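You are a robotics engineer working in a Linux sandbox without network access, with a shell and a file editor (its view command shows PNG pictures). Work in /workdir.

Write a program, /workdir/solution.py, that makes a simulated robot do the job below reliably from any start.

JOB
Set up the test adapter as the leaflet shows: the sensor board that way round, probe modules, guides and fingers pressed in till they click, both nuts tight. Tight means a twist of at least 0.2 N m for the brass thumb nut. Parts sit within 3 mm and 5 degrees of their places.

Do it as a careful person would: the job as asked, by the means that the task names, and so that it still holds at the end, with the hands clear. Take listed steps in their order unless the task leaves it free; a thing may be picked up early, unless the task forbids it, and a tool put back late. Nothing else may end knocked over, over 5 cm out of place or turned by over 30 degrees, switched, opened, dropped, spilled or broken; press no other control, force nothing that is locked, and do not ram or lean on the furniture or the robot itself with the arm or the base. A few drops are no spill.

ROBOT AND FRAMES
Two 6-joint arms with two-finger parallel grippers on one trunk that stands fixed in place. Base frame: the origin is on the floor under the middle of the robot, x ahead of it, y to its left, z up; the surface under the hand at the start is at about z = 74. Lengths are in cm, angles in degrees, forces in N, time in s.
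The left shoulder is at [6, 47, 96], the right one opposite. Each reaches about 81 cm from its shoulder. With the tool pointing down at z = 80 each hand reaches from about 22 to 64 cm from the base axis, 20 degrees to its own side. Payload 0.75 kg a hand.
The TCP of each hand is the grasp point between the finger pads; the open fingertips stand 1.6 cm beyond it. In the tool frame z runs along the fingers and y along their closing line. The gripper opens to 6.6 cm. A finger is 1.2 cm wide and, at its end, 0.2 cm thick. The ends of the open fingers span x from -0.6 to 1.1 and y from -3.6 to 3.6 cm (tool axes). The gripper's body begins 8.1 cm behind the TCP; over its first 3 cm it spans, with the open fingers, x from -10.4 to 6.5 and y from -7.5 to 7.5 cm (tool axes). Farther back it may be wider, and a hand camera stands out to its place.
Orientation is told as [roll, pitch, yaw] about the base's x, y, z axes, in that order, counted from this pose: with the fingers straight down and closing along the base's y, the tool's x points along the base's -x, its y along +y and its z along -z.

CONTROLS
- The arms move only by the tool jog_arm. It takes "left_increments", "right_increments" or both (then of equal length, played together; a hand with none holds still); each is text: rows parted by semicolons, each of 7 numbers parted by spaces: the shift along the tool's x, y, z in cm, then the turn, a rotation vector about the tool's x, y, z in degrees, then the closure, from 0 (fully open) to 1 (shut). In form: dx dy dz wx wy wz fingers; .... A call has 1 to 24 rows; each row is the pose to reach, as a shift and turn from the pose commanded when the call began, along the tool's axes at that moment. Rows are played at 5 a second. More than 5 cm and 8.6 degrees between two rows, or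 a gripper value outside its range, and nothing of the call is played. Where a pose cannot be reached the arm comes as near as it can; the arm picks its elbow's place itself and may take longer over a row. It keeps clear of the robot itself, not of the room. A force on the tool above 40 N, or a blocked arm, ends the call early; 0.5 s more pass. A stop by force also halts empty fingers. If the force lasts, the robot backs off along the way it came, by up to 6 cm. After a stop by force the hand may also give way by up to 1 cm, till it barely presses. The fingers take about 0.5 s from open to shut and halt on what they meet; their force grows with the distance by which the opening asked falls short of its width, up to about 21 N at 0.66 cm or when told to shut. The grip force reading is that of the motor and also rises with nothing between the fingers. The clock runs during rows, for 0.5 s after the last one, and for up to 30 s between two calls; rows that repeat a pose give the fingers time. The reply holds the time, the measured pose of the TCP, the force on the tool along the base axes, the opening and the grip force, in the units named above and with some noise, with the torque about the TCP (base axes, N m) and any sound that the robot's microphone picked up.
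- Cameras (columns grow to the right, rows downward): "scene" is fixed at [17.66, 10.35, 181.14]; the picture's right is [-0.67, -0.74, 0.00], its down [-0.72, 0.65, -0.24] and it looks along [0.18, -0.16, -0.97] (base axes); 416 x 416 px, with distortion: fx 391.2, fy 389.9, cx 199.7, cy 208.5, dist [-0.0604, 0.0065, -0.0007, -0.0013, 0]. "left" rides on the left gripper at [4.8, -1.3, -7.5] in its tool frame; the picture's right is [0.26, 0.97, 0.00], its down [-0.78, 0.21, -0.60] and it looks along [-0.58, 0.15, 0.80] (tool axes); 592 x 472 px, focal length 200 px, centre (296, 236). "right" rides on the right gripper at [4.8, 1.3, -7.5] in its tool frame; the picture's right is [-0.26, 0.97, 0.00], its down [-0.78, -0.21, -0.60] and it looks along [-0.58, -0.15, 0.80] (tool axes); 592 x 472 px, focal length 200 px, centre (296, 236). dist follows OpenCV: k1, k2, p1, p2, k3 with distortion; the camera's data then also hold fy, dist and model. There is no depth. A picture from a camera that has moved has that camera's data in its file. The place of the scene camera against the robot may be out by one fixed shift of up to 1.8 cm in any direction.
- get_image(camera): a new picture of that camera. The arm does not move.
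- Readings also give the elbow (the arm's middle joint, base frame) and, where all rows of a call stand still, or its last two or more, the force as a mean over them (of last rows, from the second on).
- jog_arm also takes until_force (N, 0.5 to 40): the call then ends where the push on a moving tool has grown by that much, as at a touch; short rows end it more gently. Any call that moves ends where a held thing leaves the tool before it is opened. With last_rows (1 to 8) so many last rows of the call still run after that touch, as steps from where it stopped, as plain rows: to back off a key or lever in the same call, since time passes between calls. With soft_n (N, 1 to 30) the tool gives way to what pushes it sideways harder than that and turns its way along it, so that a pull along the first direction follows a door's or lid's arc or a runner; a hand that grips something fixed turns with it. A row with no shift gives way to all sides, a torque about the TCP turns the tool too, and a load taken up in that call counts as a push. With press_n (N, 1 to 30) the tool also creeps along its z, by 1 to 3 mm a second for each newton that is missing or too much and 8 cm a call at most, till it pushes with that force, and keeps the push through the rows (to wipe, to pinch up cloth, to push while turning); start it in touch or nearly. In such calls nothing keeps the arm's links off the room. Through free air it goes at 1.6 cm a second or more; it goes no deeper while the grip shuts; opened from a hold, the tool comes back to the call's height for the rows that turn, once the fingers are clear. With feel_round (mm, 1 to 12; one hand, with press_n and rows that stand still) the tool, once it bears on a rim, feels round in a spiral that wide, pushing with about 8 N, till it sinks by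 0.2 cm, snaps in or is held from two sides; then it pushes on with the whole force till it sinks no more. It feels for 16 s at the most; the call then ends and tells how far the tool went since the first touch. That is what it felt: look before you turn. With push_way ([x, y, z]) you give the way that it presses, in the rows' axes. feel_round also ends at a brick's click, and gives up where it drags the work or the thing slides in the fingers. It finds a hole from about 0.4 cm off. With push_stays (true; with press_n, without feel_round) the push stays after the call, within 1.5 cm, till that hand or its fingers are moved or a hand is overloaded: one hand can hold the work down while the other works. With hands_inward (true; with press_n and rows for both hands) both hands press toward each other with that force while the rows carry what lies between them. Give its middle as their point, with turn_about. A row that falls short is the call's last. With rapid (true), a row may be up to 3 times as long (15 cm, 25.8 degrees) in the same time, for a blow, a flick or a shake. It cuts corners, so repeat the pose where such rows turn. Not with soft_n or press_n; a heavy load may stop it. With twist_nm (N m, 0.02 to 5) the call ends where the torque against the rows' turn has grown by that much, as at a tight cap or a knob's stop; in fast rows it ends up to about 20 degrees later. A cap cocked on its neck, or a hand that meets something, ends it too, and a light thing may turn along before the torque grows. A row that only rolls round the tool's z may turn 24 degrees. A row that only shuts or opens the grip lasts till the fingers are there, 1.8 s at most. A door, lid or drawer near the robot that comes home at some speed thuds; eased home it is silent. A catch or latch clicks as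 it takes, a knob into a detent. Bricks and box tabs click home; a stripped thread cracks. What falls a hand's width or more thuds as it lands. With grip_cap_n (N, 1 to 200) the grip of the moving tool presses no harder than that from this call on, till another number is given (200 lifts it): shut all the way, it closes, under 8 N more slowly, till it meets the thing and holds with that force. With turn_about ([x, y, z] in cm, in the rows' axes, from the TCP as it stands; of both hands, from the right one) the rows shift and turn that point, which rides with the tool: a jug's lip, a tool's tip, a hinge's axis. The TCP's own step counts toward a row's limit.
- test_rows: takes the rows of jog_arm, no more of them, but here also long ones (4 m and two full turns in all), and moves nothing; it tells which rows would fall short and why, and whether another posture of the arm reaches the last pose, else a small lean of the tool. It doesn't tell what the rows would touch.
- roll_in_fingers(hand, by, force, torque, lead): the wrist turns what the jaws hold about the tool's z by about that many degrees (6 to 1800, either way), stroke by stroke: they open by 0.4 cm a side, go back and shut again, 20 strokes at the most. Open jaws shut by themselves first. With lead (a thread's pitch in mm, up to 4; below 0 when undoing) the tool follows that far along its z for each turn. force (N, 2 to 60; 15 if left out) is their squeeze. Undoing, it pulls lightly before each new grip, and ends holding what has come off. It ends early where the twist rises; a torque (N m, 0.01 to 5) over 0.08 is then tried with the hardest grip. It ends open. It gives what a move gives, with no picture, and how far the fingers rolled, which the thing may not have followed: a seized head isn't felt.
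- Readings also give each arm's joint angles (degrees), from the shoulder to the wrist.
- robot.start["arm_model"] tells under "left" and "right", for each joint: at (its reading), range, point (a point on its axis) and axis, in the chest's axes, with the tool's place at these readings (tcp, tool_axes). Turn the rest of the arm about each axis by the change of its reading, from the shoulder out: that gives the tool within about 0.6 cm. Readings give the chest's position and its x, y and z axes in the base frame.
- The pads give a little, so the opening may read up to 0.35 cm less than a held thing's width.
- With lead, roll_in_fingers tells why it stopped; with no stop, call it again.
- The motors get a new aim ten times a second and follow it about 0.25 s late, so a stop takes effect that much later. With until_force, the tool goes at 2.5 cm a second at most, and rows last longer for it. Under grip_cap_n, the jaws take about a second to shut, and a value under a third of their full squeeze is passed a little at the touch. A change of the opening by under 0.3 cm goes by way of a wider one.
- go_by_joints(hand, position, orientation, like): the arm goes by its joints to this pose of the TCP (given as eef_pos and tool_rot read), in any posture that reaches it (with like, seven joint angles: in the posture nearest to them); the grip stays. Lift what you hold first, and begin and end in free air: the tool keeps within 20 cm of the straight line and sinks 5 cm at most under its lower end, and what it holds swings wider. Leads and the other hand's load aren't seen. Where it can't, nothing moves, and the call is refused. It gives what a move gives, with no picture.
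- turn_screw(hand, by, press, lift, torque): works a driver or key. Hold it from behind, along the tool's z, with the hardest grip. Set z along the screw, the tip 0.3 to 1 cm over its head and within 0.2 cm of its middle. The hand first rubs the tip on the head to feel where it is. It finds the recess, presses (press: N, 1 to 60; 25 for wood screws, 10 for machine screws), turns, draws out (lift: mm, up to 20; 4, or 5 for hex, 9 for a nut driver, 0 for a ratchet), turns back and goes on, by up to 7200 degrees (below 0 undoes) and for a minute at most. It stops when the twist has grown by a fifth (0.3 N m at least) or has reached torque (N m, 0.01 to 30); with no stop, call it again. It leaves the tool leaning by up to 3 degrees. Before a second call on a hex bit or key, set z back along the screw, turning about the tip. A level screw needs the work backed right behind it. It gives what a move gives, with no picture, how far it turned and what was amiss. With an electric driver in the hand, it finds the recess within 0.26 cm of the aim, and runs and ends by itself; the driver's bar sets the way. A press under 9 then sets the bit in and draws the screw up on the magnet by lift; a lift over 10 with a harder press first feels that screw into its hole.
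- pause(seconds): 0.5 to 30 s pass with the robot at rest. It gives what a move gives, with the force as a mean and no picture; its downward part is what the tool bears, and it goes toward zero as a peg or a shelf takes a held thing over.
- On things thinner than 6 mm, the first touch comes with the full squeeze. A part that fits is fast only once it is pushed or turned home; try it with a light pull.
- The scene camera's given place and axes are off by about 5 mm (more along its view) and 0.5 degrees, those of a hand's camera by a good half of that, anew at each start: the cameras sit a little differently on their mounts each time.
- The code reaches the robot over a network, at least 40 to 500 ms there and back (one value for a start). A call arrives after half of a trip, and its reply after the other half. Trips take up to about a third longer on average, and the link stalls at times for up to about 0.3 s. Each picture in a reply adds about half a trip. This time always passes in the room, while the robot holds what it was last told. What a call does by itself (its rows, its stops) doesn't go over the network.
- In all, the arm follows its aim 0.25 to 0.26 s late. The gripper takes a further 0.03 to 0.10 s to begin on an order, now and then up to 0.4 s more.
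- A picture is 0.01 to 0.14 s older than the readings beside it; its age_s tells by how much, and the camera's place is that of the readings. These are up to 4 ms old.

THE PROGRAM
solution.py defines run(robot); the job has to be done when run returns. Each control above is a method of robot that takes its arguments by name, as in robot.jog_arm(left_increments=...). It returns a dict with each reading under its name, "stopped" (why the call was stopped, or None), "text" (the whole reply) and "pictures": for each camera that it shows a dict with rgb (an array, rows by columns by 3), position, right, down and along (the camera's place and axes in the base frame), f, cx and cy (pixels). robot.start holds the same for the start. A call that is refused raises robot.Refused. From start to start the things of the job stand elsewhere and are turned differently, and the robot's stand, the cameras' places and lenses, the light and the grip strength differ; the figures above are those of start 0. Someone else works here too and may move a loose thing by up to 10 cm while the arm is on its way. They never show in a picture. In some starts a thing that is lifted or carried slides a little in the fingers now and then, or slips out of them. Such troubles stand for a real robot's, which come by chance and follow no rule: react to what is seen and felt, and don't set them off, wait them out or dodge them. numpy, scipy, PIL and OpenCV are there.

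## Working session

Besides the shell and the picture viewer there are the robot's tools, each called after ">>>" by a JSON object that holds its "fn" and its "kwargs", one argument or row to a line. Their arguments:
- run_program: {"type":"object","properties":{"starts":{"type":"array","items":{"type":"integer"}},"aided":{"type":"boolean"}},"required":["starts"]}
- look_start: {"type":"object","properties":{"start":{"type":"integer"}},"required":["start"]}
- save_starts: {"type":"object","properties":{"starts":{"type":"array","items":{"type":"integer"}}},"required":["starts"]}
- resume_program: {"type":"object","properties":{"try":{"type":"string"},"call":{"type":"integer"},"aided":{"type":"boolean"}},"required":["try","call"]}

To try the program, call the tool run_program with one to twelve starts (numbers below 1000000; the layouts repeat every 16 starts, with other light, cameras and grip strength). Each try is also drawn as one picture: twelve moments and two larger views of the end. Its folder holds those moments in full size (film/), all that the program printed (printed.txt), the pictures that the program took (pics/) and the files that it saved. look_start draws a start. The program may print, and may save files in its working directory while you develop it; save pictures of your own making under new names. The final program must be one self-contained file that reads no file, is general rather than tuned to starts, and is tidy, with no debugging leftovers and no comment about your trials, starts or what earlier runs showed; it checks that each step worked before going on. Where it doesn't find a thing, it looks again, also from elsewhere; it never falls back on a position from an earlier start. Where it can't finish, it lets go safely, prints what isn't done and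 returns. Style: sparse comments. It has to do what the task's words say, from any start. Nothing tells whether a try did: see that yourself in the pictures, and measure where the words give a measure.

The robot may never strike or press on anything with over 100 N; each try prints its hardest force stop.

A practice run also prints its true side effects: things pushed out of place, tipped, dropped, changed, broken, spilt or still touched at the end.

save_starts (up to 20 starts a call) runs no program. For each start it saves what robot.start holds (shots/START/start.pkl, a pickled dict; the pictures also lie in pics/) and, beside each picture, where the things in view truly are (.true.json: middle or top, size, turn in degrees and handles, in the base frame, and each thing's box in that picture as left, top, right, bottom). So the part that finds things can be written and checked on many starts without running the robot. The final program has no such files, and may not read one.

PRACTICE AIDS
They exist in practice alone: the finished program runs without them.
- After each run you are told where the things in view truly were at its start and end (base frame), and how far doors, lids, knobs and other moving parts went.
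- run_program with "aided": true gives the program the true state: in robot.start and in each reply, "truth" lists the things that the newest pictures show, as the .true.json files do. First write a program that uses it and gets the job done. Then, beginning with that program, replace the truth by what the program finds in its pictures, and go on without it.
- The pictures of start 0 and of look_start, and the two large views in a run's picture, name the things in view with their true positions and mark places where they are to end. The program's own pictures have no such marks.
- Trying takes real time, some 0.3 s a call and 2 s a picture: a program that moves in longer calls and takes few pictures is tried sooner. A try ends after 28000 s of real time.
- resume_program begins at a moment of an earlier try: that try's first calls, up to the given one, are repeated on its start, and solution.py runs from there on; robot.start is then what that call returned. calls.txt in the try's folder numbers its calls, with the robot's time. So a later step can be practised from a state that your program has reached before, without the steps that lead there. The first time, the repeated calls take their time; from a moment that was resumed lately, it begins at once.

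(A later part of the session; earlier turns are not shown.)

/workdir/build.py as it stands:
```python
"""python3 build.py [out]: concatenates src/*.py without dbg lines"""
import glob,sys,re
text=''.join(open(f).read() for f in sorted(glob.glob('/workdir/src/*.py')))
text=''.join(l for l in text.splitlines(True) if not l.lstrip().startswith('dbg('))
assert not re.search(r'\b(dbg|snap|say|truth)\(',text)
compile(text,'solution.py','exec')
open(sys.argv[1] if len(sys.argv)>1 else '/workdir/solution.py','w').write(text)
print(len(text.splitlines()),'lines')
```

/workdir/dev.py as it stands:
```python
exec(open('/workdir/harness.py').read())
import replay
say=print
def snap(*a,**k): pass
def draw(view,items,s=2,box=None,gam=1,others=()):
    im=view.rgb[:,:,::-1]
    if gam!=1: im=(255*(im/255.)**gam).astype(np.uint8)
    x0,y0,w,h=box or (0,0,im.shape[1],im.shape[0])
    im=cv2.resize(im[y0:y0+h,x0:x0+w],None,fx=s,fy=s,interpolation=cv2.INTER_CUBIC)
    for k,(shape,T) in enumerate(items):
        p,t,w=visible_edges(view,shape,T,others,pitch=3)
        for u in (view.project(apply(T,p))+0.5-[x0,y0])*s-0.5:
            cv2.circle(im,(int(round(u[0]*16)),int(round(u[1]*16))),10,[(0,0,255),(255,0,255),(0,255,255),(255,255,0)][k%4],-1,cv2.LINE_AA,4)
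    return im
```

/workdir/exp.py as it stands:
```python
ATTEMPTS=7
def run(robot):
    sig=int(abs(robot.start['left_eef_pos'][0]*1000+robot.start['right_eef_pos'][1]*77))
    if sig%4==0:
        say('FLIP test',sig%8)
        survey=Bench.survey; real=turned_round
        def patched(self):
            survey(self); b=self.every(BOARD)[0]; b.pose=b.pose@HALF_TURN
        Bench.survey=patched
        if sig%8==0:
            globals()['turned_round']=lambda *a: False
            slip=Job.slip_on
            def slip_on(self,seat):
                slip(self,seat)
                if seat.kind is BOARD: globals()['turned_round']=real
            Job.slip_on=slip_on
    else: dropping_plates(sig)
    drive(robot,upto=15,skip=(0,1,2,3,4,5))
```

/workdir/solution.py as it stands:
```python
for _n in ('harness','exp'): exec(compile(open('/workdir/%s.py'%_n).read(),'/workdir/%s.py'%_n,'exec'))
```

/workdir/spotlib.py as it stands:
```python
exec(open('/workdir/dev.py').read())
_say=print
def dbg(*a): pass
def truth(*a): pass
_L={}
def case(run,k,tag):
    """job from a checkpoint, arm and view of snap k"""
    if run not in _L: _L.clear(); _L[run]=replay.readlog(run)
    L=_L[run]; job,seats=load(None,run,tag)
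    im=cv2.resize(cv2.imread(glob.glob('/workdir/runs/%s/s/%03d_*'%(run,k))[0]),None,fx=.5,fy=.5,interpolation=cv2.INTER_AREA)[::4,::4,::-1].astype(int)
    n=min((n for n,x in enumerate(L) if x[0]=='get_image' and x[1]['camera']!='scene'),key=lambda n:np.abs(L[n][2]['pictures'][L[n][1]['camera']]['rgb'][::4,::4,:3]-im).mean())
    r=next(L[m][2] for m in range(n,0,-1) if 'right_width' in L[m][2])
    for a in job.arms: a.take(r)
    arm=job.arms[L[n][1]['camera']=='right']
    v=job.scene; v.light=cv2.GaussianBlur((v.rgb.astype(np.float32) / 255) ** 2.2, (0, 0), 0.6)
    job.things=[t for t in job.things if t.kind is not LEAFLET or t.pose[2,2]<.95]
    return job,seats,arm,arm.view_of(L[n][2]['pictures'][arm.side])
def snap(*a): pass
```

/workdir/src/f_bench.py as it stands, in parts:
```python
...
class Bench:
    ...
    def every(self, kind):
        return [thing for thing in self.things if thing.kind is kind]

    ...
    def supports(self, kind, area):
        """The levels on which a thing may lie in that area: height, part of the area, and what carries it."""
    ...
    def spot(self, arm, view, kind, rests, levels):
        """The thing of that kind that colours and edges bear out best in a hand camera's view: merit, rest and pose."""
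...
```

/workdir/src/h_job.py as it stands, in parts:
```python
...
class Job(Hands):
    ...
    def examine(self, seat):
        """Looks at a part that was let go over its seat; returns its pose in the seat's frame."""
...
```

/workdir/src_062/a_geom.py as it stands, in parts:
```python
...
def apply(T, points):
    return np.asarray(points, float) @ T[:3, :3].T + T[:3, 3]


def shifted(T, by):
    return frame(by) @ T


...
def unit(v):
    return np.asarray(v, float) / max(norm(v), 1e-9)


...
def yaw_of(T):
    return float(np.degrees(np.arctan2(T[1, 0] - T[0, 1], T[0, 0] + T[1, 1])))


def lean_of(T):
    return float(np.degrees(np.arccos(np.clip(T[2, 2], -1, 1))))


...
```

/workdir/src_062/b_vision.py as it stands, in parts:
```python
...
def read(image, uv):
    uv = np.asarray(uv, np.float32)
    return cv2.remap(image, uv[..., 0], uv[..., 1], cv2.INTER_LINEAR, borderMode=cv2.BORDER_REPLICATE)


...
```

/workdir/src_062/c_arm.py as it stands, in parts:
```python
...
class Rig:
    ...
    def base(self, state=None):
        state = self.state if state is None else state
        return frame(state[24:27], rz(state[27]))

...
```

```bash
cd /workdir; grep -n "def gap" -A5 src/*.py; cat > t75.py <<'E'
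exec(open('/workdir/spotlib.py').read())
def dbg(*a):
    if a and a[0]=='examine': print('   ',*a[1:5])
for run,ks in (('062_start433',(69,70,71,72,75,78,79,80,82,83)),('062_start434',(24,25,26,27)),('062_start438',(28,))):
  for k in ks:
    job,seats,arm,v=case(run,k,'s7'); seat=seats[8]; th=job.every(CARRIER)[0]; seat.thing=th
    th.pose=shifted(job.rig.base()@seat.pose,5*UP); th.astray=k in(69,78,24,28); job.active=arm; arm.look=lambda:v
    job.vantage=lambda *a:arm
    print(run,k)
    try: off=job.examine(seat); print('      above %.2f'%max(apply(off,np.array([0,y,.8]))[2]-.8 for y in(-7.7,7.7)))
    except Halt as e: print('     ',e)
run='062_start433'
for k in (90,91,92):
    job,seats,arm,v=case(run,k,'s7'); th=job.every(CARRIER)[0]; th.astray=True
    eye=v.pose[:3,3]; d=unit(v.pose[:3,2]+0.25*arm.pose[:3,2]); at=eye+d*(74-eye[2])/d[2]
    area=(at[:2],(14,14)); t0=time.time()
    merit,rest,pose=job.spot(arm,v,th.kind,th.kind.rests,job.supports(th.kind,area))
    print(k,'%.2f'%merit,rest and (pose[:3,3],'%.0f %.0f'%(yaw_of(pose),lean_of(pose))),'%.1fs'%(time.time()-t0))
E
timeout 550 python3 t75.py
```

```text
src/c_arm.py:45:def gap(A, B):
src/c_arm.py-46-    """Shift and turn from A to B along the base's axes."""
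src/c_arm.py-47-    return np.r_[B[:3, 3] - A[:3, 3], unrot(B[:3, :3] @ A[:3, :3].T)]
src/c_arm.py-48-
src/c_arm.py-49-
src/c_arm.py-50-class Arm:
062_start433 69
    ['0.36', '0.20', '0.20', '0.30', '0.31', '0.32', '0.32', '0.72', '0.74', '0.22', '0.24', '0.79', '0.80', '0.25', '0.23'] 160 tint 0.86 [-0.12 -0.01  5.05 -9.03  0.4  -0.61]
      above 6.25
062_start433 70
    ['0.19', '0.19', '0.29', '0.26', '0.33', '0.47', '0.47', '0.55', '0.56', '0.48', '0.43', '0.79', '0.79', '0.43', '0.33'] 210 tint 0.84 [-0.11  0.04  5.17 -8.81  0.15 -0.54]
      above 6.34
062_start433 71
    ['0.21', '0.25', '0.22', '0.31', '0.30', '0.32', '0.32', '0.33', '0.54', '0.50', '0.42', '0.72', '0.72', '0.35', '0.30'] 171 tint 0.87 [ 0.04 -0.02  5.12 -8.95  5.9   0.29]
      above 6.30
062_start433 72
    ['0.19', '0.19', '0.24', '0.24', '0.29', '0.30', '0.30', '0.31', '0.46', '0.39', '0.38', '0.76', '0.76', '0.31', '0.27'] 200 tint 0.81 [ 0.05  0.03  5.07 -8.88  5.53  0.32]
      above 6.25
062_start433 75
    ['0.23', '0.21', '0.31', '0.27', '0.28', '0.32', '0.32', '0.32', '0.48', '0.43', '0.44', '0.73', '0.73', '0.38', '0.30'] 171 tint 0.90 [ 0.09  0.04  5.03 -8.88  4.58  0.39]
      above 6.20
062_start433 78
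    ['0.20', '0.30', '0.30', '0.31', '0.30', '0.44', '0.44', '0.44', '0.69', '0.42', '0.37', '0.72', '0.72', '0.38', '0.26'] 166 tint 0.75 [-0.22  0.04  5.05 -9.43 -3.29 -1.07]
      above 6.29
062_start433 79
    ['0.20', '0.19', '0.28', '0.39', '0.41', '0.44', '0.45', '0.46', '0.46', '0.39', '0.40', '0.75', '0.75', '0.41', '0.37'] 197 tint 0.79 [-0.24  0.03  5.06 -9.43 -3.08 -1.22]
      above 6.31
062_start433 80
    ['0.30', '0.30', '0.29', '0.49', '0.50', '0.51', '0.49', '0.47', '0.51', '0.54', '0.40', '0.73', '0.73', '0.39', '0.38'] 178 tint 0.92 [-0.26  0.01  5.11 -9.47 -2.69 -1.25]
      above 6.36
062_start433 82
    ['0.30', '0.30', '0.29', '0.47', '0.49', '0.51', '0.48', '0.50', '0.50', '0.54', '0.40', '0.72', '0.73', '0.41', '0.38'] 174 tint 0.92 [-0.27  0.02  5.13 -9.44 -2.57 -1.26]
      above 6.37
062_start433 83
    ['0.21', '0.27', '0.27', '0.28', '0.28', '0.24', '0.37', '0.37', '0.39', '0.40', '0.41', '0.67', '0.66', '0.39', '0.22'] 118 tint 0.38 [-0.45  0.14  5.23 -8.39 -0.84 -0.02]
      above 6.34
062_start434 24
    ['0.13', '0.31', '0.33', '0.33', '0.32', '0.37', '0.37', '0.67', '0.65', '0.25', '0.28', '0.84', '0.85', '0.33', '0.27'] 144 tint 0.73 [-0.19  0.07  5.06 -9.34  1.42 -1.27]
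      above 6.30
062_start434 25
    ['0.21', '0.22', '0.29', '0.25', '0.26', '0.42', '0.47', '0.48', '0.48', '0.40', '0.37', '0.72', '0.72', '0.34', '0.27'] 177 tint 0.72 [-0.17  0.1   5.09 -9.38  1.73 -1.04]
      above 6.33
062_start434 26
    ['0.21', '0.23', '0.24', '0.30', '0.30', '0.31', '0.32', '0.32', '0.45', '0.45', '0.37', '0.77', '0.76', '0.37', '0.26'] 182 tint 0.82 [-0.01  0.08  5.06 -9.26  4.6  -0.12]
      above 6.29
062_start434 27
    ['0.19', '0.21', '0.27', '0.25', '0.23', '0.29', '0.31', '0.31', '0.34', '0.35', '0.33', '0.73', '0.73', '0.28', '0.22'] 179 tint 0.71 [ 0.02  0.1   4.99 -9.21  5.04  0.06]
      above 6.21
062_start438 28
    ['0.18', '0.18', '0.29', '0.28', '0.29', '0.37', '0.45', '0.45', '0.46', '0.23', '0.25', '0.46', '0.34', '0.70', '0.70'] 149 tint 0.79 [-0.56 -0.06  5.36  7.87 -8.27  3.15]
      above 6.36
90 1.22 (array([65.16,  0.82, 76.2 ]), '8 0') 2.9s
91 0.00 None 0.2s
92 0.00 None 1.4s
```

```bash
cd /workdir; printf 'def run(robot): drive(robot)\n' > exp.py; python3 build.py && python3 lint.py solution.py; wc -l solution.py; python3 -c "import solution"; cp solution.py solution_063.py; cp -r src src_063; head -30 solution.py; grep -n "#" solution.py | cut -c1-170
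```

```text
2396 lines
long lines 0
2396 solution.py
"""Assembles the test adapter with two soft arms, guided by the hand cameras."""
import re
from itertools import islice

import cv2
import numpy as np
from scipy.optimize import linear_sum_assignment
from scipy.spatial import ConvexHull
from scipy.spatial.transform import Rotation

UP = np.array([0.0, 0.0, 1.0])
DOWN = np.diag([-1.0, 1.0, -1.0])
TABLE = 74.0


# ---------------------------------------------------------------- geometry

def rot(vector):
    return cv2.Rodrigues(np.radians(np.asarray(vector, float)))[0]


def unrot(matrix):
    return Rotation.from_matrix(matrix).as_rotvec(degrees=True)


def rx(angle):
    return rot([angle, 0, 0])


def ry(angle):
16:# ---------------------------------------------------------------- geometry
98:# -------------------------------------------------------------- kinematics
149:# ------------------------------------------------------- edge-based vision
457:# ----------------------------------------------------- colour-based vision
458:# Colours are told against the green mat, which takes out the light and the camera's cast.
585:# ------------------------------------------------------------------ the hand
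616:# ------------------------------------------------------------------- the arm
725:        rows += 3 * [last] * bool(last[2] < 36)  # a nearly straight arm takes longer to settle
937:# ----------------------------------------------------------------- the parts
938:# Each frame has x across the thing, y along it to the left, and z = 0 at the face it rests on.
1027:# ------------------------------------------------------------ grips and room
1169:# --------------------------------------------------------- kinds and their seats
1316:# ---------------------------------------------------------- finding the parts
1520:        if np.ptp(skin(shape)[:, 1]) > 20 and fit.share < 0.8:  # a long plate also matches when slid along its length
1530:        else:  # farther back than the base plate, the leaflet would pass for a fallen plate
1536:            if plate:  # a fallen plate may lie tipped, and its sheen may hide its colour
1724:# ------------------------------------------------------- picking and carrying
1931:        except Halt:  # the robot may halt as the fingers lose touch with the thing
1993:# -------------------------------------------------------------------- the job
2295:        if nut.pose[2, 3] < low[2] - 0.15:  # it sinks so low only when it is upside down
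```

>>> {"fn": "run_program", "kwargs": {
  "starts": [1000,1001,1002,1003,1004,1005,1006,1007,1008,1009,1010,1011]
}}

```text
start 1000: the program ran to its end; ended at 1817 s after 917 calls; force stops 0; side effects: none; picture: runs/063_start1000/film.png
truly, at the start (base frame, cm): white board carrier middle [45.9, 32.0, 75.8], turned -125.0 degrees; green sensor board middle [53.1, 27.0, 76.0], turned -125.0 degrees; brown bridge bar middle [59.6, 22.4, 75.7], turned -125.0 degrees; short black sleeve middle [44.8, -13.1, 74.9], turned -98.0 degrees; tall silver sleeve middle [42.3, -3.4, 75.5], turned -66.0 degrees; short black sleeve middle [52.0, -18.1, 74.9], turned -71.0 degrees; tall silver sleeve middle [46.8, -18.6, 75.5], turned -64.0 degrees; red probe module middle [43.2, -25.3, 76.1], turned -115.0 degrees; blue probe module middle [39.1, -33.9, 76.1], turned -115.0 degrees; yellow probe module middle [48.5, -27.7, 76.1], turned -115.0 degrees; yellow probe module middle [46.4, -32.1, 76.1], turned -115.0 degrees; red probe module middle [41.2, -29.6, 76.1], turned -115.0 degrees; blue probe module middle [37.1, -38.3, 76.1], turned -115.0 degrees; black board guide middle [44.4, -36.4, 75.7], turned -115.0 degrees; brass thumb nut middle [69.8, -42.1, 74.7], turned -65.0 degrees; black board guide middle [42.3, -40.8, 75.7], turned -115.0 degrees
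truly, at the end (base frame, cm): white board carrier middle [58.5, -4.2, 78.6], turned -90.0 degrees; green sensor board middle [58.5, -4.2, 79.6], turned -90.0 degrees; brown bridge bar middle [58.5, -4.2, 82.3], turned 90.0 degrees; tall silver sleeve middle [58.5, 5.3, 80.3], turned -69.0 degrees; tall silver sleeve middle [58.5, -13.7, 80.3], turned -86.0 degrees; black board guide middle [58.5, 2.7, 79.3], turned -91.0 degrees; brass thumb nut middle [58.5, 5.3, 83.5], turned -94.0 degrees; black board guide middle [58.5, -11.0, 79.3], turned -90.0 degrees; brass thumb nut middle [58.5, -13.7, 83.5], turned -104.0 degrees; white pressure finger middle [58.5, 0.0, 81.6], turned -93.0 degrees; white pressure finger middle [58.5, -8.4, 81.6], turned -74.0 degrees; orange pressure finger middle [58.5, -4.2, 82.4], turned -71.0 degrees; deep black tote middle [21.0, -86.9, 95.9], turned -90.0 degrees; parts holder middle [42.8, -33.1, 74.6], turned -115.0 degrees

start 1001: the program ran to its end; ended at 1916 s after 926 calls; force stops 0; side effects: none; picture: runs/063_start1001/film.png
truly, at the start (base frame, cm): white board carrier middle [49.2, 18.5, 75.8], turned -74.0 degrees; green sensor board middle [57.7, 20.8, 76.0], turned -74.0 degrees; brown bridge bar middle [65.3, 22.9, 75.7], turned -74.0 degrees; short black sleeve middle [45.5, -11.3, 74.9], turned -73.0 degrees; tall silver sleeve middle [51.2, 2.8, 75.5], turned -90.0 degrees; short black sleeve middle [46.0, 3.4, 74.9], turned -55.0 degrees; tall silver sleeve middle [56.6, -21.1, 75.5], turned -76.0 degrees; red probe module middle [42.8, -20.1, 76.1], turned -124.0 degrees; blue probe module middle [37.4, -28.0, 76.1], turned -124.0 degrees; yellow probe module middle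 [47.6, -23.4, 76.1], turned -124.0 degrees; yellow probe module middle [44.9, -27.3, 76.1], turned -124.0 degrees; red probe module middle [40.1, -24.1, 76.1], turned -124.0 degrees; blue probe module middle [34.7, -32.0, 76.1], turned -124.0 degrees; black board guide middle [42.2, -31.3, 75.7], turned -124.0 degrees; brass thumb nut middle [56.7, -30.8, 74.7], turned -78.0 degrees; black board guide middle [39.5, -35.3, 75.7], turned -124.0 degrees
truly, at the end (base frame, cm): white board carrier middle [58.5, -4.3, 78.6], turned -90.0 degrees; green sensor board middle [58.5, -4.3, 79.6], turned -90.0 degrees; brown bridge bar middle [58.5, -4.2, 82.3], turned -90.0 degrees; tall silver sleeve middle [58.5, 5.3, 80.3], turned -79.0 degrees; black board guide middle [58.5, 2.6, 79.3], turned -89.0 degrees; brass thumb nut middle [58.5, 5.3, 83.5], turned -97.0 degrees; brass thumb nut middle [58.5, -13.7, 83.5], turned -64.0 degrees; white pressure finger middle [58.5, 0.0, 81.6], turned -91.0 degrees; white pressure finger middle [58.5, -8.4, 81.6], turned -74.0 degrees; orange pressure finger middle [58.5, -4.2, 82.3], turned -71.0 degrees; deep black tote middle [21.0, -86.9, 95.9], turned -90.0 degrees; parts holder middle [41.5, -28.0, 74.6], turned -123.0 degrees

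start 1002: the program ran to its end; ended at 1946 s after 950 calls; force stops 0; side effects: none; picture: runs/063_start1002/film.png
truly, at the start (base frame, cm): white board carrier middle [39.8, 25.3, 75.8], turned -84.0 degrees; green sensor board middle [48.6, 26.2, 76.0], turned -84.0 degrees; brown bridge bar middle [56.4, 27.0, 75.7], turned -84.0 degrees; short black sleeve middle [53.6, 11.4, 74.9], turned -74.0 degrees; tall silver sleeve middle [46.6, 8.5, 75.5], turned -115.0 degrees; short black sleeve middle [54.2, -18.9, 74.9], turned -79.0 degrees; tall silver sleeve middle [51.4, -1.8, 75.5], turned -90.0 degrees; red probe module middle [37.3, -28.1, 76.1], turned -59.0 degrees; blue probe module middle [42.1, -36.4, 76.1], turned -59.0 degrees; yellow probe module middle [42.3, -25.2, 76.1], turned -59.0 degrees; yellow probe module middle [44.7, -29.3, 76.1], turned -59.0 degrees; red probe module middle [39.7, -32.3, 76.1], turned -59.0 degrees; blue probe module middle [44.6, -40.5, 76.1], turned -59.0 degrees; black board guide middle [47.1, -33.4, 75.7], turned -59.0 degrees; brass thumb nut middle [75.1, -31.2, 74.7], turned -112.0 degrees; black board guide middle [49.6, -37.6, 75.7], turned -59.0 degrees
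truly, at the end (base frame, cm): white board carrier middle [58.5, -4.2, 78.6], turned 90.0 degrees; green sensor board middle [58.6, -4.2, 79.6], turned -90.0 degrees; brown bridge bar middle [58.5, -4.3, 82.3], turned -90.0 degrees; tall silver sleeve middle [58.5, 5.3, 80.3], turned -104.0 degrees; black board guide middle [58.6, 2.7, 79.3], turned -91.0 degrees; brass thumb nut middle [58.5, 5.3, 83.5], turned -41.0 degrees; black board guide middle [58.5, -11.0, 79.3], turned 90.0 degrees; brass thumb nut middle [58.5, -13.7, 83.5], turned -76.0 degrees; white pressure finger middle [58.5, -0.1, 81.6], turned -71.0 degrees; white pressure finger middle [58.5, -8.5, 81.6], turned -55.0 degrees; orange pressure finger middle [58.5, -4.3, 82.3], turned -41.0 degrees; deep black tote middle [21.0, -86.9, 95.9], turned -90.0 degrees; parts holder middle [43.2, -32.6, 74.6], turned -59.0 degrees
nut: stopped in row 10 (left hand): the held thing left the tool
nut: the nut is not on its seat

start 1003: the program ran to its end; ended at 1890 s after 919 calls; force stops 0; side effects: none; picture: runs/063_start1003/film.png
truly, at the start (base frame, cm): white board carrier middle [36.2, 28.9, 75.8], turned -109.0 degrees; green sensor board middle [44.6, 26.1, 76.0], turned -109.0 degrees; brown bridge bar middle [52.1, 23.6, 75.7], turned -109.0 degrees; short black sleeve middle [47.1, -0.1, 74.9], turned -64.0 degrees; tall silver sleeve middle [49.7, 7.3, 75.5], turned -88.0 degrees; short black sleeve middle [47.8, -12.5, 74.9], turned -126.0 degrees; tall silver sleeve middle [42.3, -14.1, 75.5], turned -114.0 degrees; red probe module middle [43.9, -28.4, 76.1], turned -75.0 degrees; blue probe module middle [46.5, -37.6, 76.1], turned -75.0 degrees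; yellow probe module middle [49.5, -26.8, 76.1], turned -75.0 degrees; yellow probe module middle [50.8, -31.5, 76.1], turned -75.0 degrees; red probe module middle [45.2, -33.0, 76.1], turned -75.0 degrees; blue probe module middle [47.7, -42.2, 76.1], turned -75.0 degrees; black board guide middle [52.1, -36.1, 75.7], turned -75.0 degrees; brass thumb nut middle [69.5, -37.9, 74.7], turned -86.0 degrees; black board guide middle [53.3, -40.7, 75.7], turned -75.0 degrees
truly, at the end (base frame, cm): white board carrier middle [58.5, -4.2, 78.6], turned -90.0 degrees; green sensor board middle [58.5, -4.2, 79.6], turned -90.0 degrees; brown bridge bar middle [58.5, -4.2, 82.3], turned -90.0 degrees; tall silver sleeve middle [58.5, 5.3, 80.3], turned -88.0 degrees; black board guide middle [58.5, 2.7, 79.3], turned -91.0 degrees; brass thumb nut middle [58.5, 5.3, 83.5], turned -142.0 degrees; brass thumb nut middle [58.5, -13.7, 83.5], turned -47.0 degrees; white pressure finger middle [58.5, 0.0, 81.6], turned -114.0 degrees; white pressure finger middle [58.5, -8.4, 81.6], turned -74.0 degrees; orange pressure finger middle [58.5, -4.2, 82.3], turned -54.0 degrees; deep black tote middle [21.0, -86.9, 95.9], turned -90.0 degrees; parts holder middle [48.5, -34.7, 74.6], turned -75.0 degrees; plate rest middle [44.3, 26.2, 74.6], turned -109.0 degrees
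red probe module: the red probe module has turned too far in the fingers
red probe module: the red probe module is not where it was
nut: stopped in row 6 (right hand): the held thing left the tool

start 1004: the program ran to its end; ended at 2109 s after 915 calls; force stops 0; side effects: none; picture: runs/063_start1004/film.png
truly, at the start (base frame, cm): white board carrier middle [38.4, 23.4, 75.8], turned -65.0 degrees; green sensor board middle [46.4, 27.2, 76.0], turned -65.0 degrees; brown bridge bar middle [53.6, 30.5, 75.7], turned -65.0 degrees; short black sleeve middle [50.5, -7.0, 74.9], turned -94.0 degrees; tall silver sleeve middle [41.5, 5.5, 75.5], turned -73.0 degrees; short black sleeve middle [50.5, 0.3, 74.9], turned -66.0 degrees; tall silver sleeve middle [39.4, -1.7, 75.5], turned -80.0 degrees; red probe module middle [35.7, -24.6, 76.1], turned -68.0 degrees; blue probe module middle [39.3, -33.5, 76.1], turned -68.0 degrees; yellow probe module middle [41.1, -22.5, 76.1], turned -68.0 degrees; yellow probe module middle [42.9, -26.9, 76.1], turned -68.0 degrees; red probe module middle [37.5, -29.1, 76.1], turned -68.0 degrees; blue probe module middle [41.1, -38.0, 76.1], turned -68.0 degrees; black board guide middle [44.7, -31.4, 75.7], turned -68.0 degrees; brass thumb nut middle [75.7, -38.4, 74.7], turned -122.0 degrees; black board guide middle [46.4, -35.8, 75.7], turned -68.0 degrees
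truly, at the end (base frame, cm): white board carrier middle [58.5, -4.2, 78.6], turned 90.0 degrees; green sensor board middle [58.5, -4.2, 79.6], turned -90.0 degrees; brown bridge bar middle [58.5, -4.2, 82.3], turned -90.0 degrees; tall silver sleeve middle [58.5, 5.3, 80.3], turned -60.0 degrees; black board guide middle [58.5, 2.7, 79.3], turned -90.0 degrees; brass thumb nut middle [58.5, 5.3, 83.5], turned -131.0 degrees; brass thumb nut middle [58.5, -13.7, 83.5], turned -91.0 degrees; white pressure finger middle [58.5, 0.0, 81.6], turned -114.0 degrees; white pressure finger middle [58.5, -8.4, 81.6], turned -91.0 degrees; orange pressure finger middle [58.5, -4.2, 82.4], turned -100.0 degrees; deep black tote middle [21.0, -86.9, 95.9], turned -90.0 degrees; parts holder middle [41.1, -30.7, 74.6], turned -69.0 degrees; plate rest middle [46.1, 27.0, 74.6], turned -65.0 degrees
tall sleeve: the tall sleeve is not where it was

start 1005: the program ran to its end; ended at 1842 s after 923 calls; force stops 0; side effects: none; picture: runs/063_start1005/film.png
truly, at the start (base frame, cm): white board carrier middle [47.3, 30.6, 75.8], turned -94.0 degrees; green sensor board middle [56.1, 30.0, 76.0], turned -94.0 degrees; brown bridge bar middle [64.0, 29.5, 75.7], turned -94.0 degrees; short black sleeve middle [46.4, 1.1, 74.9], turned -56.0 degrees; tall silver sleeve middle [46.2, 8.4, 75.5], turned -90.0 degrees; short black sleeve middle [48.1, -3.9, 74.9], turned -117.0 degrees; tall silver sleeve middle [50.1, -12.1, 75.5], turned -126.0 degrees; red probe module middle [34.1, -28.4, 76.1], turned -55.0 degrees; blue probe module middle [39.6, -36.2, 76.1], turned -55.0 degrees; yellow probe module middle [38.8, -25.0, 76.1], turned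 -55.0 degrees; yellow probe module middle [41.6, -28.9, 76.1], turned -55.0 degrees; red probe module middle [36.8, -32.3, 76.1], turned -55.0 degrees; blue probe module middle [42.4, -40.1, 76.1], turned -55.0 degrees; black board guide middle [44.4, -32.8, 75.7], turned -55.0 degrees; brass thumb nut middle [63.6, -37.7, 74.7], turned -86.0 degrees; black board guide middle [47.1, -36.8, 75.7], turned -55.0 degrees
truly, at the end (base frame, cm): white board carrier middle [58.6, -4.2, 78.6], turned -90.0 degrees; green sensor board middle [58.6, -4.3, 79.6], turned -90.0 degrees; brown bridge bar middle [58.5, -4.2, 82.3], turned -90.0 degrees; tall silver sleeve middle [58.5, 5.3, 80.3], turned -90.0 degrees; black board guide middle [58.6, 2.6, 79.3], turned -92.0 degrees; brass thumb nut middle [58.5, 5.3, 83.5], turned -72.0 degrees; brass thumb nut middle [58.5, -13.7, 83.5], turned -89.0 degrees; white pressure finger middle [58.5, 0.0, 81.6], turned -54.0 degrees; white pressure finger middle [58.5, -8.4, 81.6], turned -54.0 degrees; orange pressure finger middle [58.5, -4.2, 82.3], turned -54.0 degrees; deep black tote middle [21.0, -86.9, 95.9], turned -90.0 degrees; parts holder middle [40.7, -32.5, 74.6], turned -54.0 degrees
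nut: the right hand fell short

start 1006: the program ran to its end; ended at 2096 s after 932 calls; force stops 0; side effects: none; picture: runs/063_start1006/film.png
truly, at the start (base frame, cm): white board carrier middle [42.8, 18.9, 75.8], turned -66.0 degrees; green sensor board middle [50.9, 22.4, 76.0], turned -66.0 degrees; brown bridge bar middle [58.1, 25.6, 75.7], turned -66.0 degrees; short black sleeve middle [44.1, -1.3, 74.9], turned -95.0 degrees; tall silver sleeve middle [42.6, -5.0, 75.5], turned -103.0 degrees; short black sleeve middle [49.2, -13.0, 74.9], turned -84.0 degrees; tall silver sleeve middle [47.2, -18.5, 75.5], turned -58.0 degrees; red probe module middle [36.0, -28.7, 76.1], turned -58.0 degrees; blue probe module middle [41.1, -36.8, 76.1], turned -58.0 degrees; yellow probe module middle [40.9, -25.6, 76.1], turned -58.0 degrees; yellow probe module middle [43.4, -29.6, 76.1], turned -58.0 degrees; red probe module middle [38.5, -32.7, 76.1], turned -58.0 degrees; blue probe module middle [43.6, -40.9, 76.1], turned -58.0 degrees; black board guide middle [46.0, -33.7, 75.7], turned -58.0 degrees; brass thumb nut middle [63.3, -38.0, 74.7], turned -109.0 degrees; black board guide middle [48.5, -37.8, 75.7], turned -58.0 degrees
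truly, at the end (base frame, cm): white board carrier middle [58.5, -4.2, 78.6], turned -90.0 degrees; green sensor board middle [58.4, -4.1, 79.6], turned -90.0 degrees; brown bridge bar middle [58.5, -4.2, 82.3], turned -90.0 degrees; short black sleeve middle [58.5, 5.3, 77.1], turned -83.0 degrees; tall silver sleeve middle [58.5, 5.2, 80.3], turned -91.0 degrees; tall silver sleeve middle [58.5, -13.7, 80.3], turned -71.0 degrees; black board guide middle [58.5, 2.7, 79.3], turned -90.0 degrees; brass thumb nut middle [58.5, -13.7, 83.5], turned -125.0 degrees; black board guide middle [58.5, -11.0, 79.3], turned -90.0 degrees; brass thumb nut middle [58.5, 5.3, 83.5], turned -159.0 degrees; white pressure finger middle [58.5, 0.0, 81.6], turned -102.0 degrees; white pressure finger middle [58.5, -8.4, 81.6], turned -77.0 degrees; orange pressure finger middle [58.5, -4.2, 82.3], turned -37.0 degrees; deep black tote middle [21.0, -86.9, 95.9], turned -90.0 degrees; parts holder middle [41.9, -33.4, 74.6], turned -58.0 degrees

start 1007: the program ran to its end; ended at 2254 s after 920 calls; force stops 0; side effects: none; picture: runs/063_start1007/film.png
truly, at the start (base frame, cm): white board carrier middle [40.6, 30.3, 75.8], turned -127.0 degrees; green sensor board middle [47.7, 25.1, 76.0], turned -127.0 degrees; brown bridge bar middle [54.0, 20.3, 75.7], turned -127.0 degrees; short black sleeve middle [42.7, -1.6, 74.9], turned -112.0 degrees; tall silver sleeve middle [41.9, 4.4, 75.5], turned -59.0 degrees; short black sleeve middle [46.6, -5.8, 74.9], turned -118.0 degrees; tall silver sleeve middle [50.9, -3.2, 75.5], turned -83.0 degrees; red probe module middle [47.2, -19.3, 76.1], turned -122.0 degrees; blue probe module middle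 [42.2, -27.4, 76.1], turned -122.0 degrees; yellow probe module middle [52.2, -22.3, 76.1], turned -122.0 degrees; yellow probe module middle [49.6, -26.4, 76.1], turned -122.0 degrees; red probe module middle [44.7, -23.3, 76.1], turned -122.0 degrees; blue probe module middle [39.7, -31.5, 76.1], turned -122.0 degrees; black board guide middle [47.1, -30.5, 75.7], turned -122.0 degrees; brass thumb nut middle [67.0, -40.6, 74.7], turned -102.0 degrees; black board guide middle [44.6, -34.6, 75.7], turned -122.0 degrees
truly, at the end (base frame, cm): white board carrier middle [58.5, -4.2, 78.6], turned -90.0 degrees; green sensor board middle [58.4, -4.1, 79.6], turned -90.0 degrees; brown bridge bar middle [58.5, -4.2, 82.3], turned 90.0 degrees; tall silver sleeve middle [58.6, 5.3, 80.3], turned -57.0 degrees; black board guide middle [58.5, 2.7, 79.3], turned -90.0 degrees; brass thumb nut middle [58.5, 5.3, 83.5], turned -142.0 degrees; brass thumb nut middle [58.5, -13.7, 83.5], turned -64.0 degrees; white pressure finger middle [58.5, 0.0, 81.6], turned -92.0 degrees; white pressure finger middle [58.5, -8.4, 81.6], turned -93.0 degrees; orange pressure finger middle [58.5, -4.2, 82.3], turned -100.0 degrees; deep black tote middle [21.0, -86.9, 95.9], turned -90.0 degrees; parts holder middle [45.9, -27.1, 74.6], turned -121.0 degrees

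start 1008: the program ran to its end; ended at 2046 s after 940 calls; force stops 0; side effects: none; picture: runs/063_start1008/film.png
truly, at the start (base frame, cm): white board carrier middle [38.7, 26.1, 75.8], turned -106.0 degrees; green sensor board middle [47.1, 23.7, 76.0], turned -106.0 degrees; brown bridge bar middle [54.7, 21.5, 75.7], turned -106.0 degrees; short black sleeve middle [43.7, -11.7, 74.9], turned -129.0 degrees; tall silver sleeve middle [43.5, -0.1, 75.5], turned -101.0 degrees; short black sleeve middle [50.0, 2.5, 74.9], turned -61.0 degrees; tall silver sleeve middle [39.8, -7.6, 75.5], turned -73.0 degrees; red probe module middle [46.1, -18.8, 76.1], turned -107.0 degrees; blue probe module middle [43.3, -28.0, 76.1], turned -107.0 degrees; yellow probe module middle [51.6, -20.5, 76.1], turned -107.0 degrees; yellow probe module middle [50.3, -25.1, 76.1], turned -107.0 degrees; red probe module middle [44.7, -23.4, 76.1], turned -107.0 degrees; blue probe module middle [41.9, -32.6, 76.1], turned -107.0 degrees; black board guide middle [48.9, -29.7, 75.7], turned -107.0 degrees; brass thumb nut middle [62.6, -40.3, 74.7], turned -94.0 degrees; black board guide middle [47.5, -34.3, 75.7], turned -107.0 degrees
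truly, at the end (base frame, cm): white board carrier middle [58.5, -4.2, 78.6], turned -90.0 degrees; green sensor board middle [58.5, -4.2, 79.6], turned -90.0 degrees; brown bridge bar middle [58.5, -4.2, 82.3], turned -90.0 degrees; tall silver sleeve middle [58.5, 5.3, 80.3], turned -114.0 degrees; black board guide middle [58.5, 2.7, 79.3], turned -91.0 degrees; brass thumb nut middle [58.5, -13.7, 83.5], turned -90.0 degrees; brass thumb nut middle [58.5, 5.3, 83.5], turned 167.0 degrees; white pressure finger middle [58.5, 0.0, 81.6], turned -77.0 degrees; white pressure finger middle [58.5, -8.4, 81.6], turned -92.0 degrees; orange pressure finger middle [58.5, -4.2, 82.4], turned -100.0 degrees; deep black tote middle [21.0, -86.9, 95.9], turned -90.0 degrees
red probe module: the red probe module has turned too far in the fingers
carrier: stopped in row 6 (left hand): the held thing left the tool
bar: the bar has slid round in the fingers
bar: stopped in row 1 (right hand): the held thing left the tool

start 1009: the program ran to its end; ended at 3635 s after 2278 calls; force stops 0; side effects: none; picture: runs/063_start1009/film.png
truly, at the start (base frame, cm): white board carrier middle [42.4, 26.4, 75.8], turned -72.0 degrees; brown bridge bar middle [58.3, 31.7, 75.7], turned -72.0 degrees; short black sleeve middle [43.1, -0.3, 74.9], turned -94.0 degrees; tall silver sleeve middle [44.1, 4.3, 75.5], turned -103.0 degrees; short black sleeve middle [49.7, -2.2, 74.9], turned -84.0 degrees; tall silver sleeve middle [43.5, -12.8, 75.5], turned -51.0 degrees; red probe module middle [48.3, -26.5, 76.1], turned -124.0 degrees; blue probe module middle [42.9, -34.4, 76.1], turned -124.0 degrees; yellow probe module middle [53.1, -29.7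, 76.1], turned -124.0 degrees; yellow probe module middle [50.4, -33.7, 76.1], turned -124.0 degrees; red probe module middle [45.6, -30.4, 76.1], turned -124.0 degrees; blue probe module middle [40.2, -38.3, 76.1], turned -124.0 degrees; black board guide middle [47.7, -37.7, 75.7], turned -124.0 degrees; brass thumb nut middle [64.0, -37.1, 74.7], turned -87.0 degrees; black board guide middle [45.0, -41.6, 75.7], turned -124.0 degrees; brass thumb nut middle [66.0, -42.4, 74.7], turned -124.0 degrees
truly, at the end (base frame, cm): white board carrier middle [58.5, -4.1, 78.6], turned 90.0 degrees; green sensor board middle [58.5, -4.1, 79.6], turned -90.0 degrees; brown bridge bar middle [58.5, -4.3, 82.3], turned 90.0 degrees; tall silver sleeve middle [58.4, 5.3, 80.3], turned -115.0 degrees; black board guide middle [58.5, 2.7, 79.3], turned -90.0 degrees; brass thumb nut middle [58.5, 5.3, 83.5], turned -138.0 degrees; black board guide middle [58.5, -11.0, 79.3], turned -90.0 degrees; brass thumb nut middle [58.5, -13.7, 83.5], turned -106.0 degrees; white pressure finger middle [58.5, -0.1, 81.6], turned -98.0 degrees; white pressure finger middle [58.5, -8.5, 81.6], turned -72.0 degrees; orange pressure finger middle [58.5, -4.3, 82.3], turned -70.0 degrees; deep black tote middle [21.0, -86.9, 95.9], turned -90.0 degrees; parts holder middle [46.8, -34.2, 74.6], turned -123.0 degrees
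red probe module: the red probe module does not go home
tall sleeve: the tall sleeve is not where it was
white finger: the white finger does not sit right
white finger: the white finger does not sit right
white finger: the white finger does not sit right
white finger: the white finger does not sit right
white finger: the white finger does not sit right
white finger: the white finger does not sit right
white finger: the white finger does not sit right
white finger: the white finger does not sit right
white finger: the white finger does not sit right

start 1010: the program ran to its end; ended at 1796 s after 896 calls; force stops 0; side effects: none; picture: runs/063_start1010/film.png
truly, at the start (base frame, cm): white board carrier middle [39.7, 23.4, 75.8], turned -61.0 degrees; green sensor board middle [47.4, 27.7, 76.0], turned -61.0 degrees; brown bridge bar middle [54.3, 31.6, 75.7], turned -61.0 degrees; tall silver sleeve middle [40.1, -2.9, 75.5], turned -79.0 degrees; short black sleeve middle [45.7, 6.2, 74.9], turned -89.0 degrees; tall silver sleeve middle [57.3, -20.7, 75.5], turned -90.0 degrees; red probe module middle [39.8, -21.6, 76.1], turned -111.0 degrees; blue probe module middle [36.4, -30.6, 76.1], turned -111.0 degrees; yellow probe module middle [45.2, -23.6, 76.1], turned -111.0 degrees; yellow probe module middle [43.5, -28.1, 76.1], turned -111.0 degrees; red probe module middle [38.1, -26.1, 76.1], turned -111.0 degrees; blue probe module middle [34.7, -35.1, 76.1], turned -111.0 degrees; black board guide middle [41.8, -32.6, 75.7], turned -111.0 degrees; brass thumb nut middle [55.5, -31.5, 74.7], turned -77.0 degrees; black board guide middle [40.2, -37.1, 75.7], turned -111.0 degrees; brass thumb nut middle [61.9, -36.3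, 74.7], turned -72.0 degrees
truly, at the end (base frame, cm): white board carrier middle [58.5, -4.2, 78.6], turned 90.0 degrees; green sensor board middle [58.5, -4.2, 79.6], turned -90.0 degrees; brown bridge bar middle [58.5, -4.2, 82.3], turned 90.0 degrees; tall silver sleeve middle [58.5, 5.2, 80.3], turned -69.0 degrees; black board guide middle [58.5, 2.7, 79.3], turned -91.0 degrees; brass thumb nut middle [58.5, 5.3, 83.5], turned -90.0 degrees; brass thumb nut middle [58.5, -13.7, 83.5], turned -121.0 degrees; white pressure finger middle [58.5, 0.0, 81.6], turned -118.0 degrees; white pressure finger middle [58.5, -8.4, 81.6], turned -76.0 degrees; orange pressure finger middle [58.5, -4.2, 82.4], turned -72.0 degrees; deep black tote middle [21.0, -86.9, 95.9], turned -90.0 degrees; parts holder middle [40.0, -29.5, 74.6], turned -111.0 degrees; plate rest middle [47.1, 27.6, 74.6], turned -61.0 degrees
nut: stopped in row 2 (right hand): the held thing left the tool

start 1011: the program ran to its end; ended at 1980 s after 1030 calls; force stops 0; side effects: none; picture: runs/063_start1011/film.png
truly, at the start (base frame, cm): white board carrier middle [47.9, 32.5, 75.8], turned -107.0 degrees; green sensor board middle [56.3, 29.9, 76.0], turned -107.0 degrees; brown bridge bar middle [63.9, 27.6, 75.7], turned -107.0 degrees; short black sleeve middle [42.8, -10.3, 74.9], turned -90.0 degrees; tall silver sleeve middle [50.6, -0.1, 75.5], turned -89.0 degrees; short black sleeve middle [44.1, -3.5, 74.9], turned -127.0 degrees; tall silver sleeve middle [39.4, -6.0, 75.5], turned -61.0 degrees; red probe module middle [45.5, -27.3, 76.1], turned -94.0 degrees; blue probe module middle [44.8, -36.8, 76.1], turned -94.0 degrees; yellow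 probe module middle [51.2, -27.7, 76.1], turned -94.0 degrees; yellow probe module middle [50.9, -32.5, 76.1], turned -94.0 degrees; red probe module middle [45.1, -32.1, 76.1], turned -94.0 degrees; blue probe module middle [44.4, -41.6, 76.1], turned -94.0 degrees; black board guide middle [50.6, -37.2, 75.7], turned -94.0 degrees; brass thumb nut middle [70.6, -35.9, 74.7], turned -65.0 degrees; black board guide middle [50.2, -42.0, 75.7], turned -94.0 degrees
truly, at the end (base frame, cm): white board carrier middle [58.5, -4.2, 78.6], turned -90.0 degrees; green sensor board middle [58.6, -4.1, 79.6], turned -90.0 degrees; brown bridge bar middle [58.5, -4.2, 82.3], turned -90.0 degrees; tall silver sleeve middle [58.5, 5.3, 80.3], turned -85.0 degrees; black board guide middle [58.6, 2.7, 79.4], turned -90.0 degrees; brass thumb nut middle [58.5, 5.3, 83.5], turned -95.0 degrees; brass thumb nut middle [58.5, -13.7, 83.5], turned -63.0 degrees; white pressure finger middle [58.5, 0.0, 81.6], turned -70.0 degrees; white pressure finger middle [58.5, -8.4, 81.6], turned -54.0 degrees; orange pressure finger middle [58.5, -4.2, 82.4], turned -54.0 degrees; deep black tote middle [21.0, -86.9, 95.9], turned -90.0 degrees; parts holder middle [47.5, -34.7, 74.6], turned -92.0 degrees
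tall sleeve: the tall sleeve is not where it was
```

```bash
cd /workdir; ls runs/063_start1009 runs/063_start1009/film; ls runs/063_start1009/pics | wc -l; cat runs/063_start1009/printed.txt | head -30; head -c 1500 runs/063_start1009/calls.txt; echo; grep -c . runs/063_start1009/calls.txt; grep -il "snap\|click" runs/063_start1009/*.txt
```

```text
runs/063_start1009:
calls.txt
film
film.png
pics
printed.txt
solution.py

runs/063_start1009/film:
00_0s.png
01_73s.png
02_159s.png
03_393s.png
04_676s.png
05_926s.png
06_1271s.png
07_1735s.png
08_2251s.png
09_2765s.png
10_3226s.png
11_3635s.png
550
red probe module: the red probe module does not go home
tall sleeve: the tall sleeve is not where it was
white finger: the white finger does not sit right
white finger: the white finger does not sit right
white finger: the white finger does not sit right
white finger: the white finger does not sit right
white finger: the white finger does not sit right
white finger: the white finger does not sit right
white finger: the white finger does not sit right
white finger: the white finger does not sit right
white finger: the white finger does not sit right
1 0.8 s go_by_joints
2 6.1 s jog_arm
3 7.5 s jog_arm
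4 8.4 s go_by_joints
5 11.8 s jog_arm
6 11.9 s get_image
7 13.7 s jog_arm
8 17.0 s jog_arm
9 20.3 s jog_arm
10 20.4 s get_image
11 24.2 s jog_arm
12 24.4 s get_image
13 30.3 s jog_arm
14 30.4 s get_image
15 36.3 s jog_arm
16 41.2 s jog_arm
17 41.3 s get_image
18 45.3 s jog_arm
19 45.4 s get_image
20 49.6 s jog_arm
21 53.0 s jog_arm
22 53.1 s get_image
23 54.7 s jog_arm
24 58.6 s jog_arm
25 58.7 s get_image
26 60.9 s jog_arm
27 65.7 s jog_arm
28 65.8 s get_image
29 68.1 s jog_arm
30 73.0 s jog_arm
31 76.8 s jog_arm
32 77.0 s get_image
33 80.1 s jog_arm
34 82.1 s jog_arm
35 82.2 s get_image
36 83.5 s jog_arm
37 85.3 s jog_arm
38 85.4 s get_image
39 88.1 s jog_arm
40 92.4 s jog_arm
41 96.8 s jog_arm
42 97.0 s get_image
43 98.8 s jog_arm
44 103.1 s jog_arm
45 103.3 s get_image
46 107.4 s jog_arm
47 112.1 s jog_arm
48 112.2 s get_image
49 114.3 s jog_arm
50 116.5 s jog_arm
51 119.0 s jog_arm
52 120.6 s jog_arm
53 122.4 s jog_arm
54 122.5 s get_image
55 127.5 s jog_arm
56 127.7 s get_image
57 129.8 s jog_arm
58 131.8 s jog_arm
59 133.5 s jog_arm
60 135.7 s jog_arm
61 137.3 s jog_arm
62 139.3 s jog_arm
63 140.8 s jog_arm
64 141.8 s jog_arm
65 142.8 s jog_arm
66 143.9 s jog_arm
67 144.9 s jog_arm
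68 145.9 s jog_arm
69 146.1 s get_image
70 147.5 s jog_arm
71 148.6 s jog_arm
72 149.6 s jog_arm
73 150.6 s jog_arm
74 151.6 s jog_arm
75 152.7 s jog_arm
76 153.7 s jog_arm
77 154.7 s jog_arm
78 155.7 s jog_arm
79 156.8 s jog_arm
80 157.8 
2278
```

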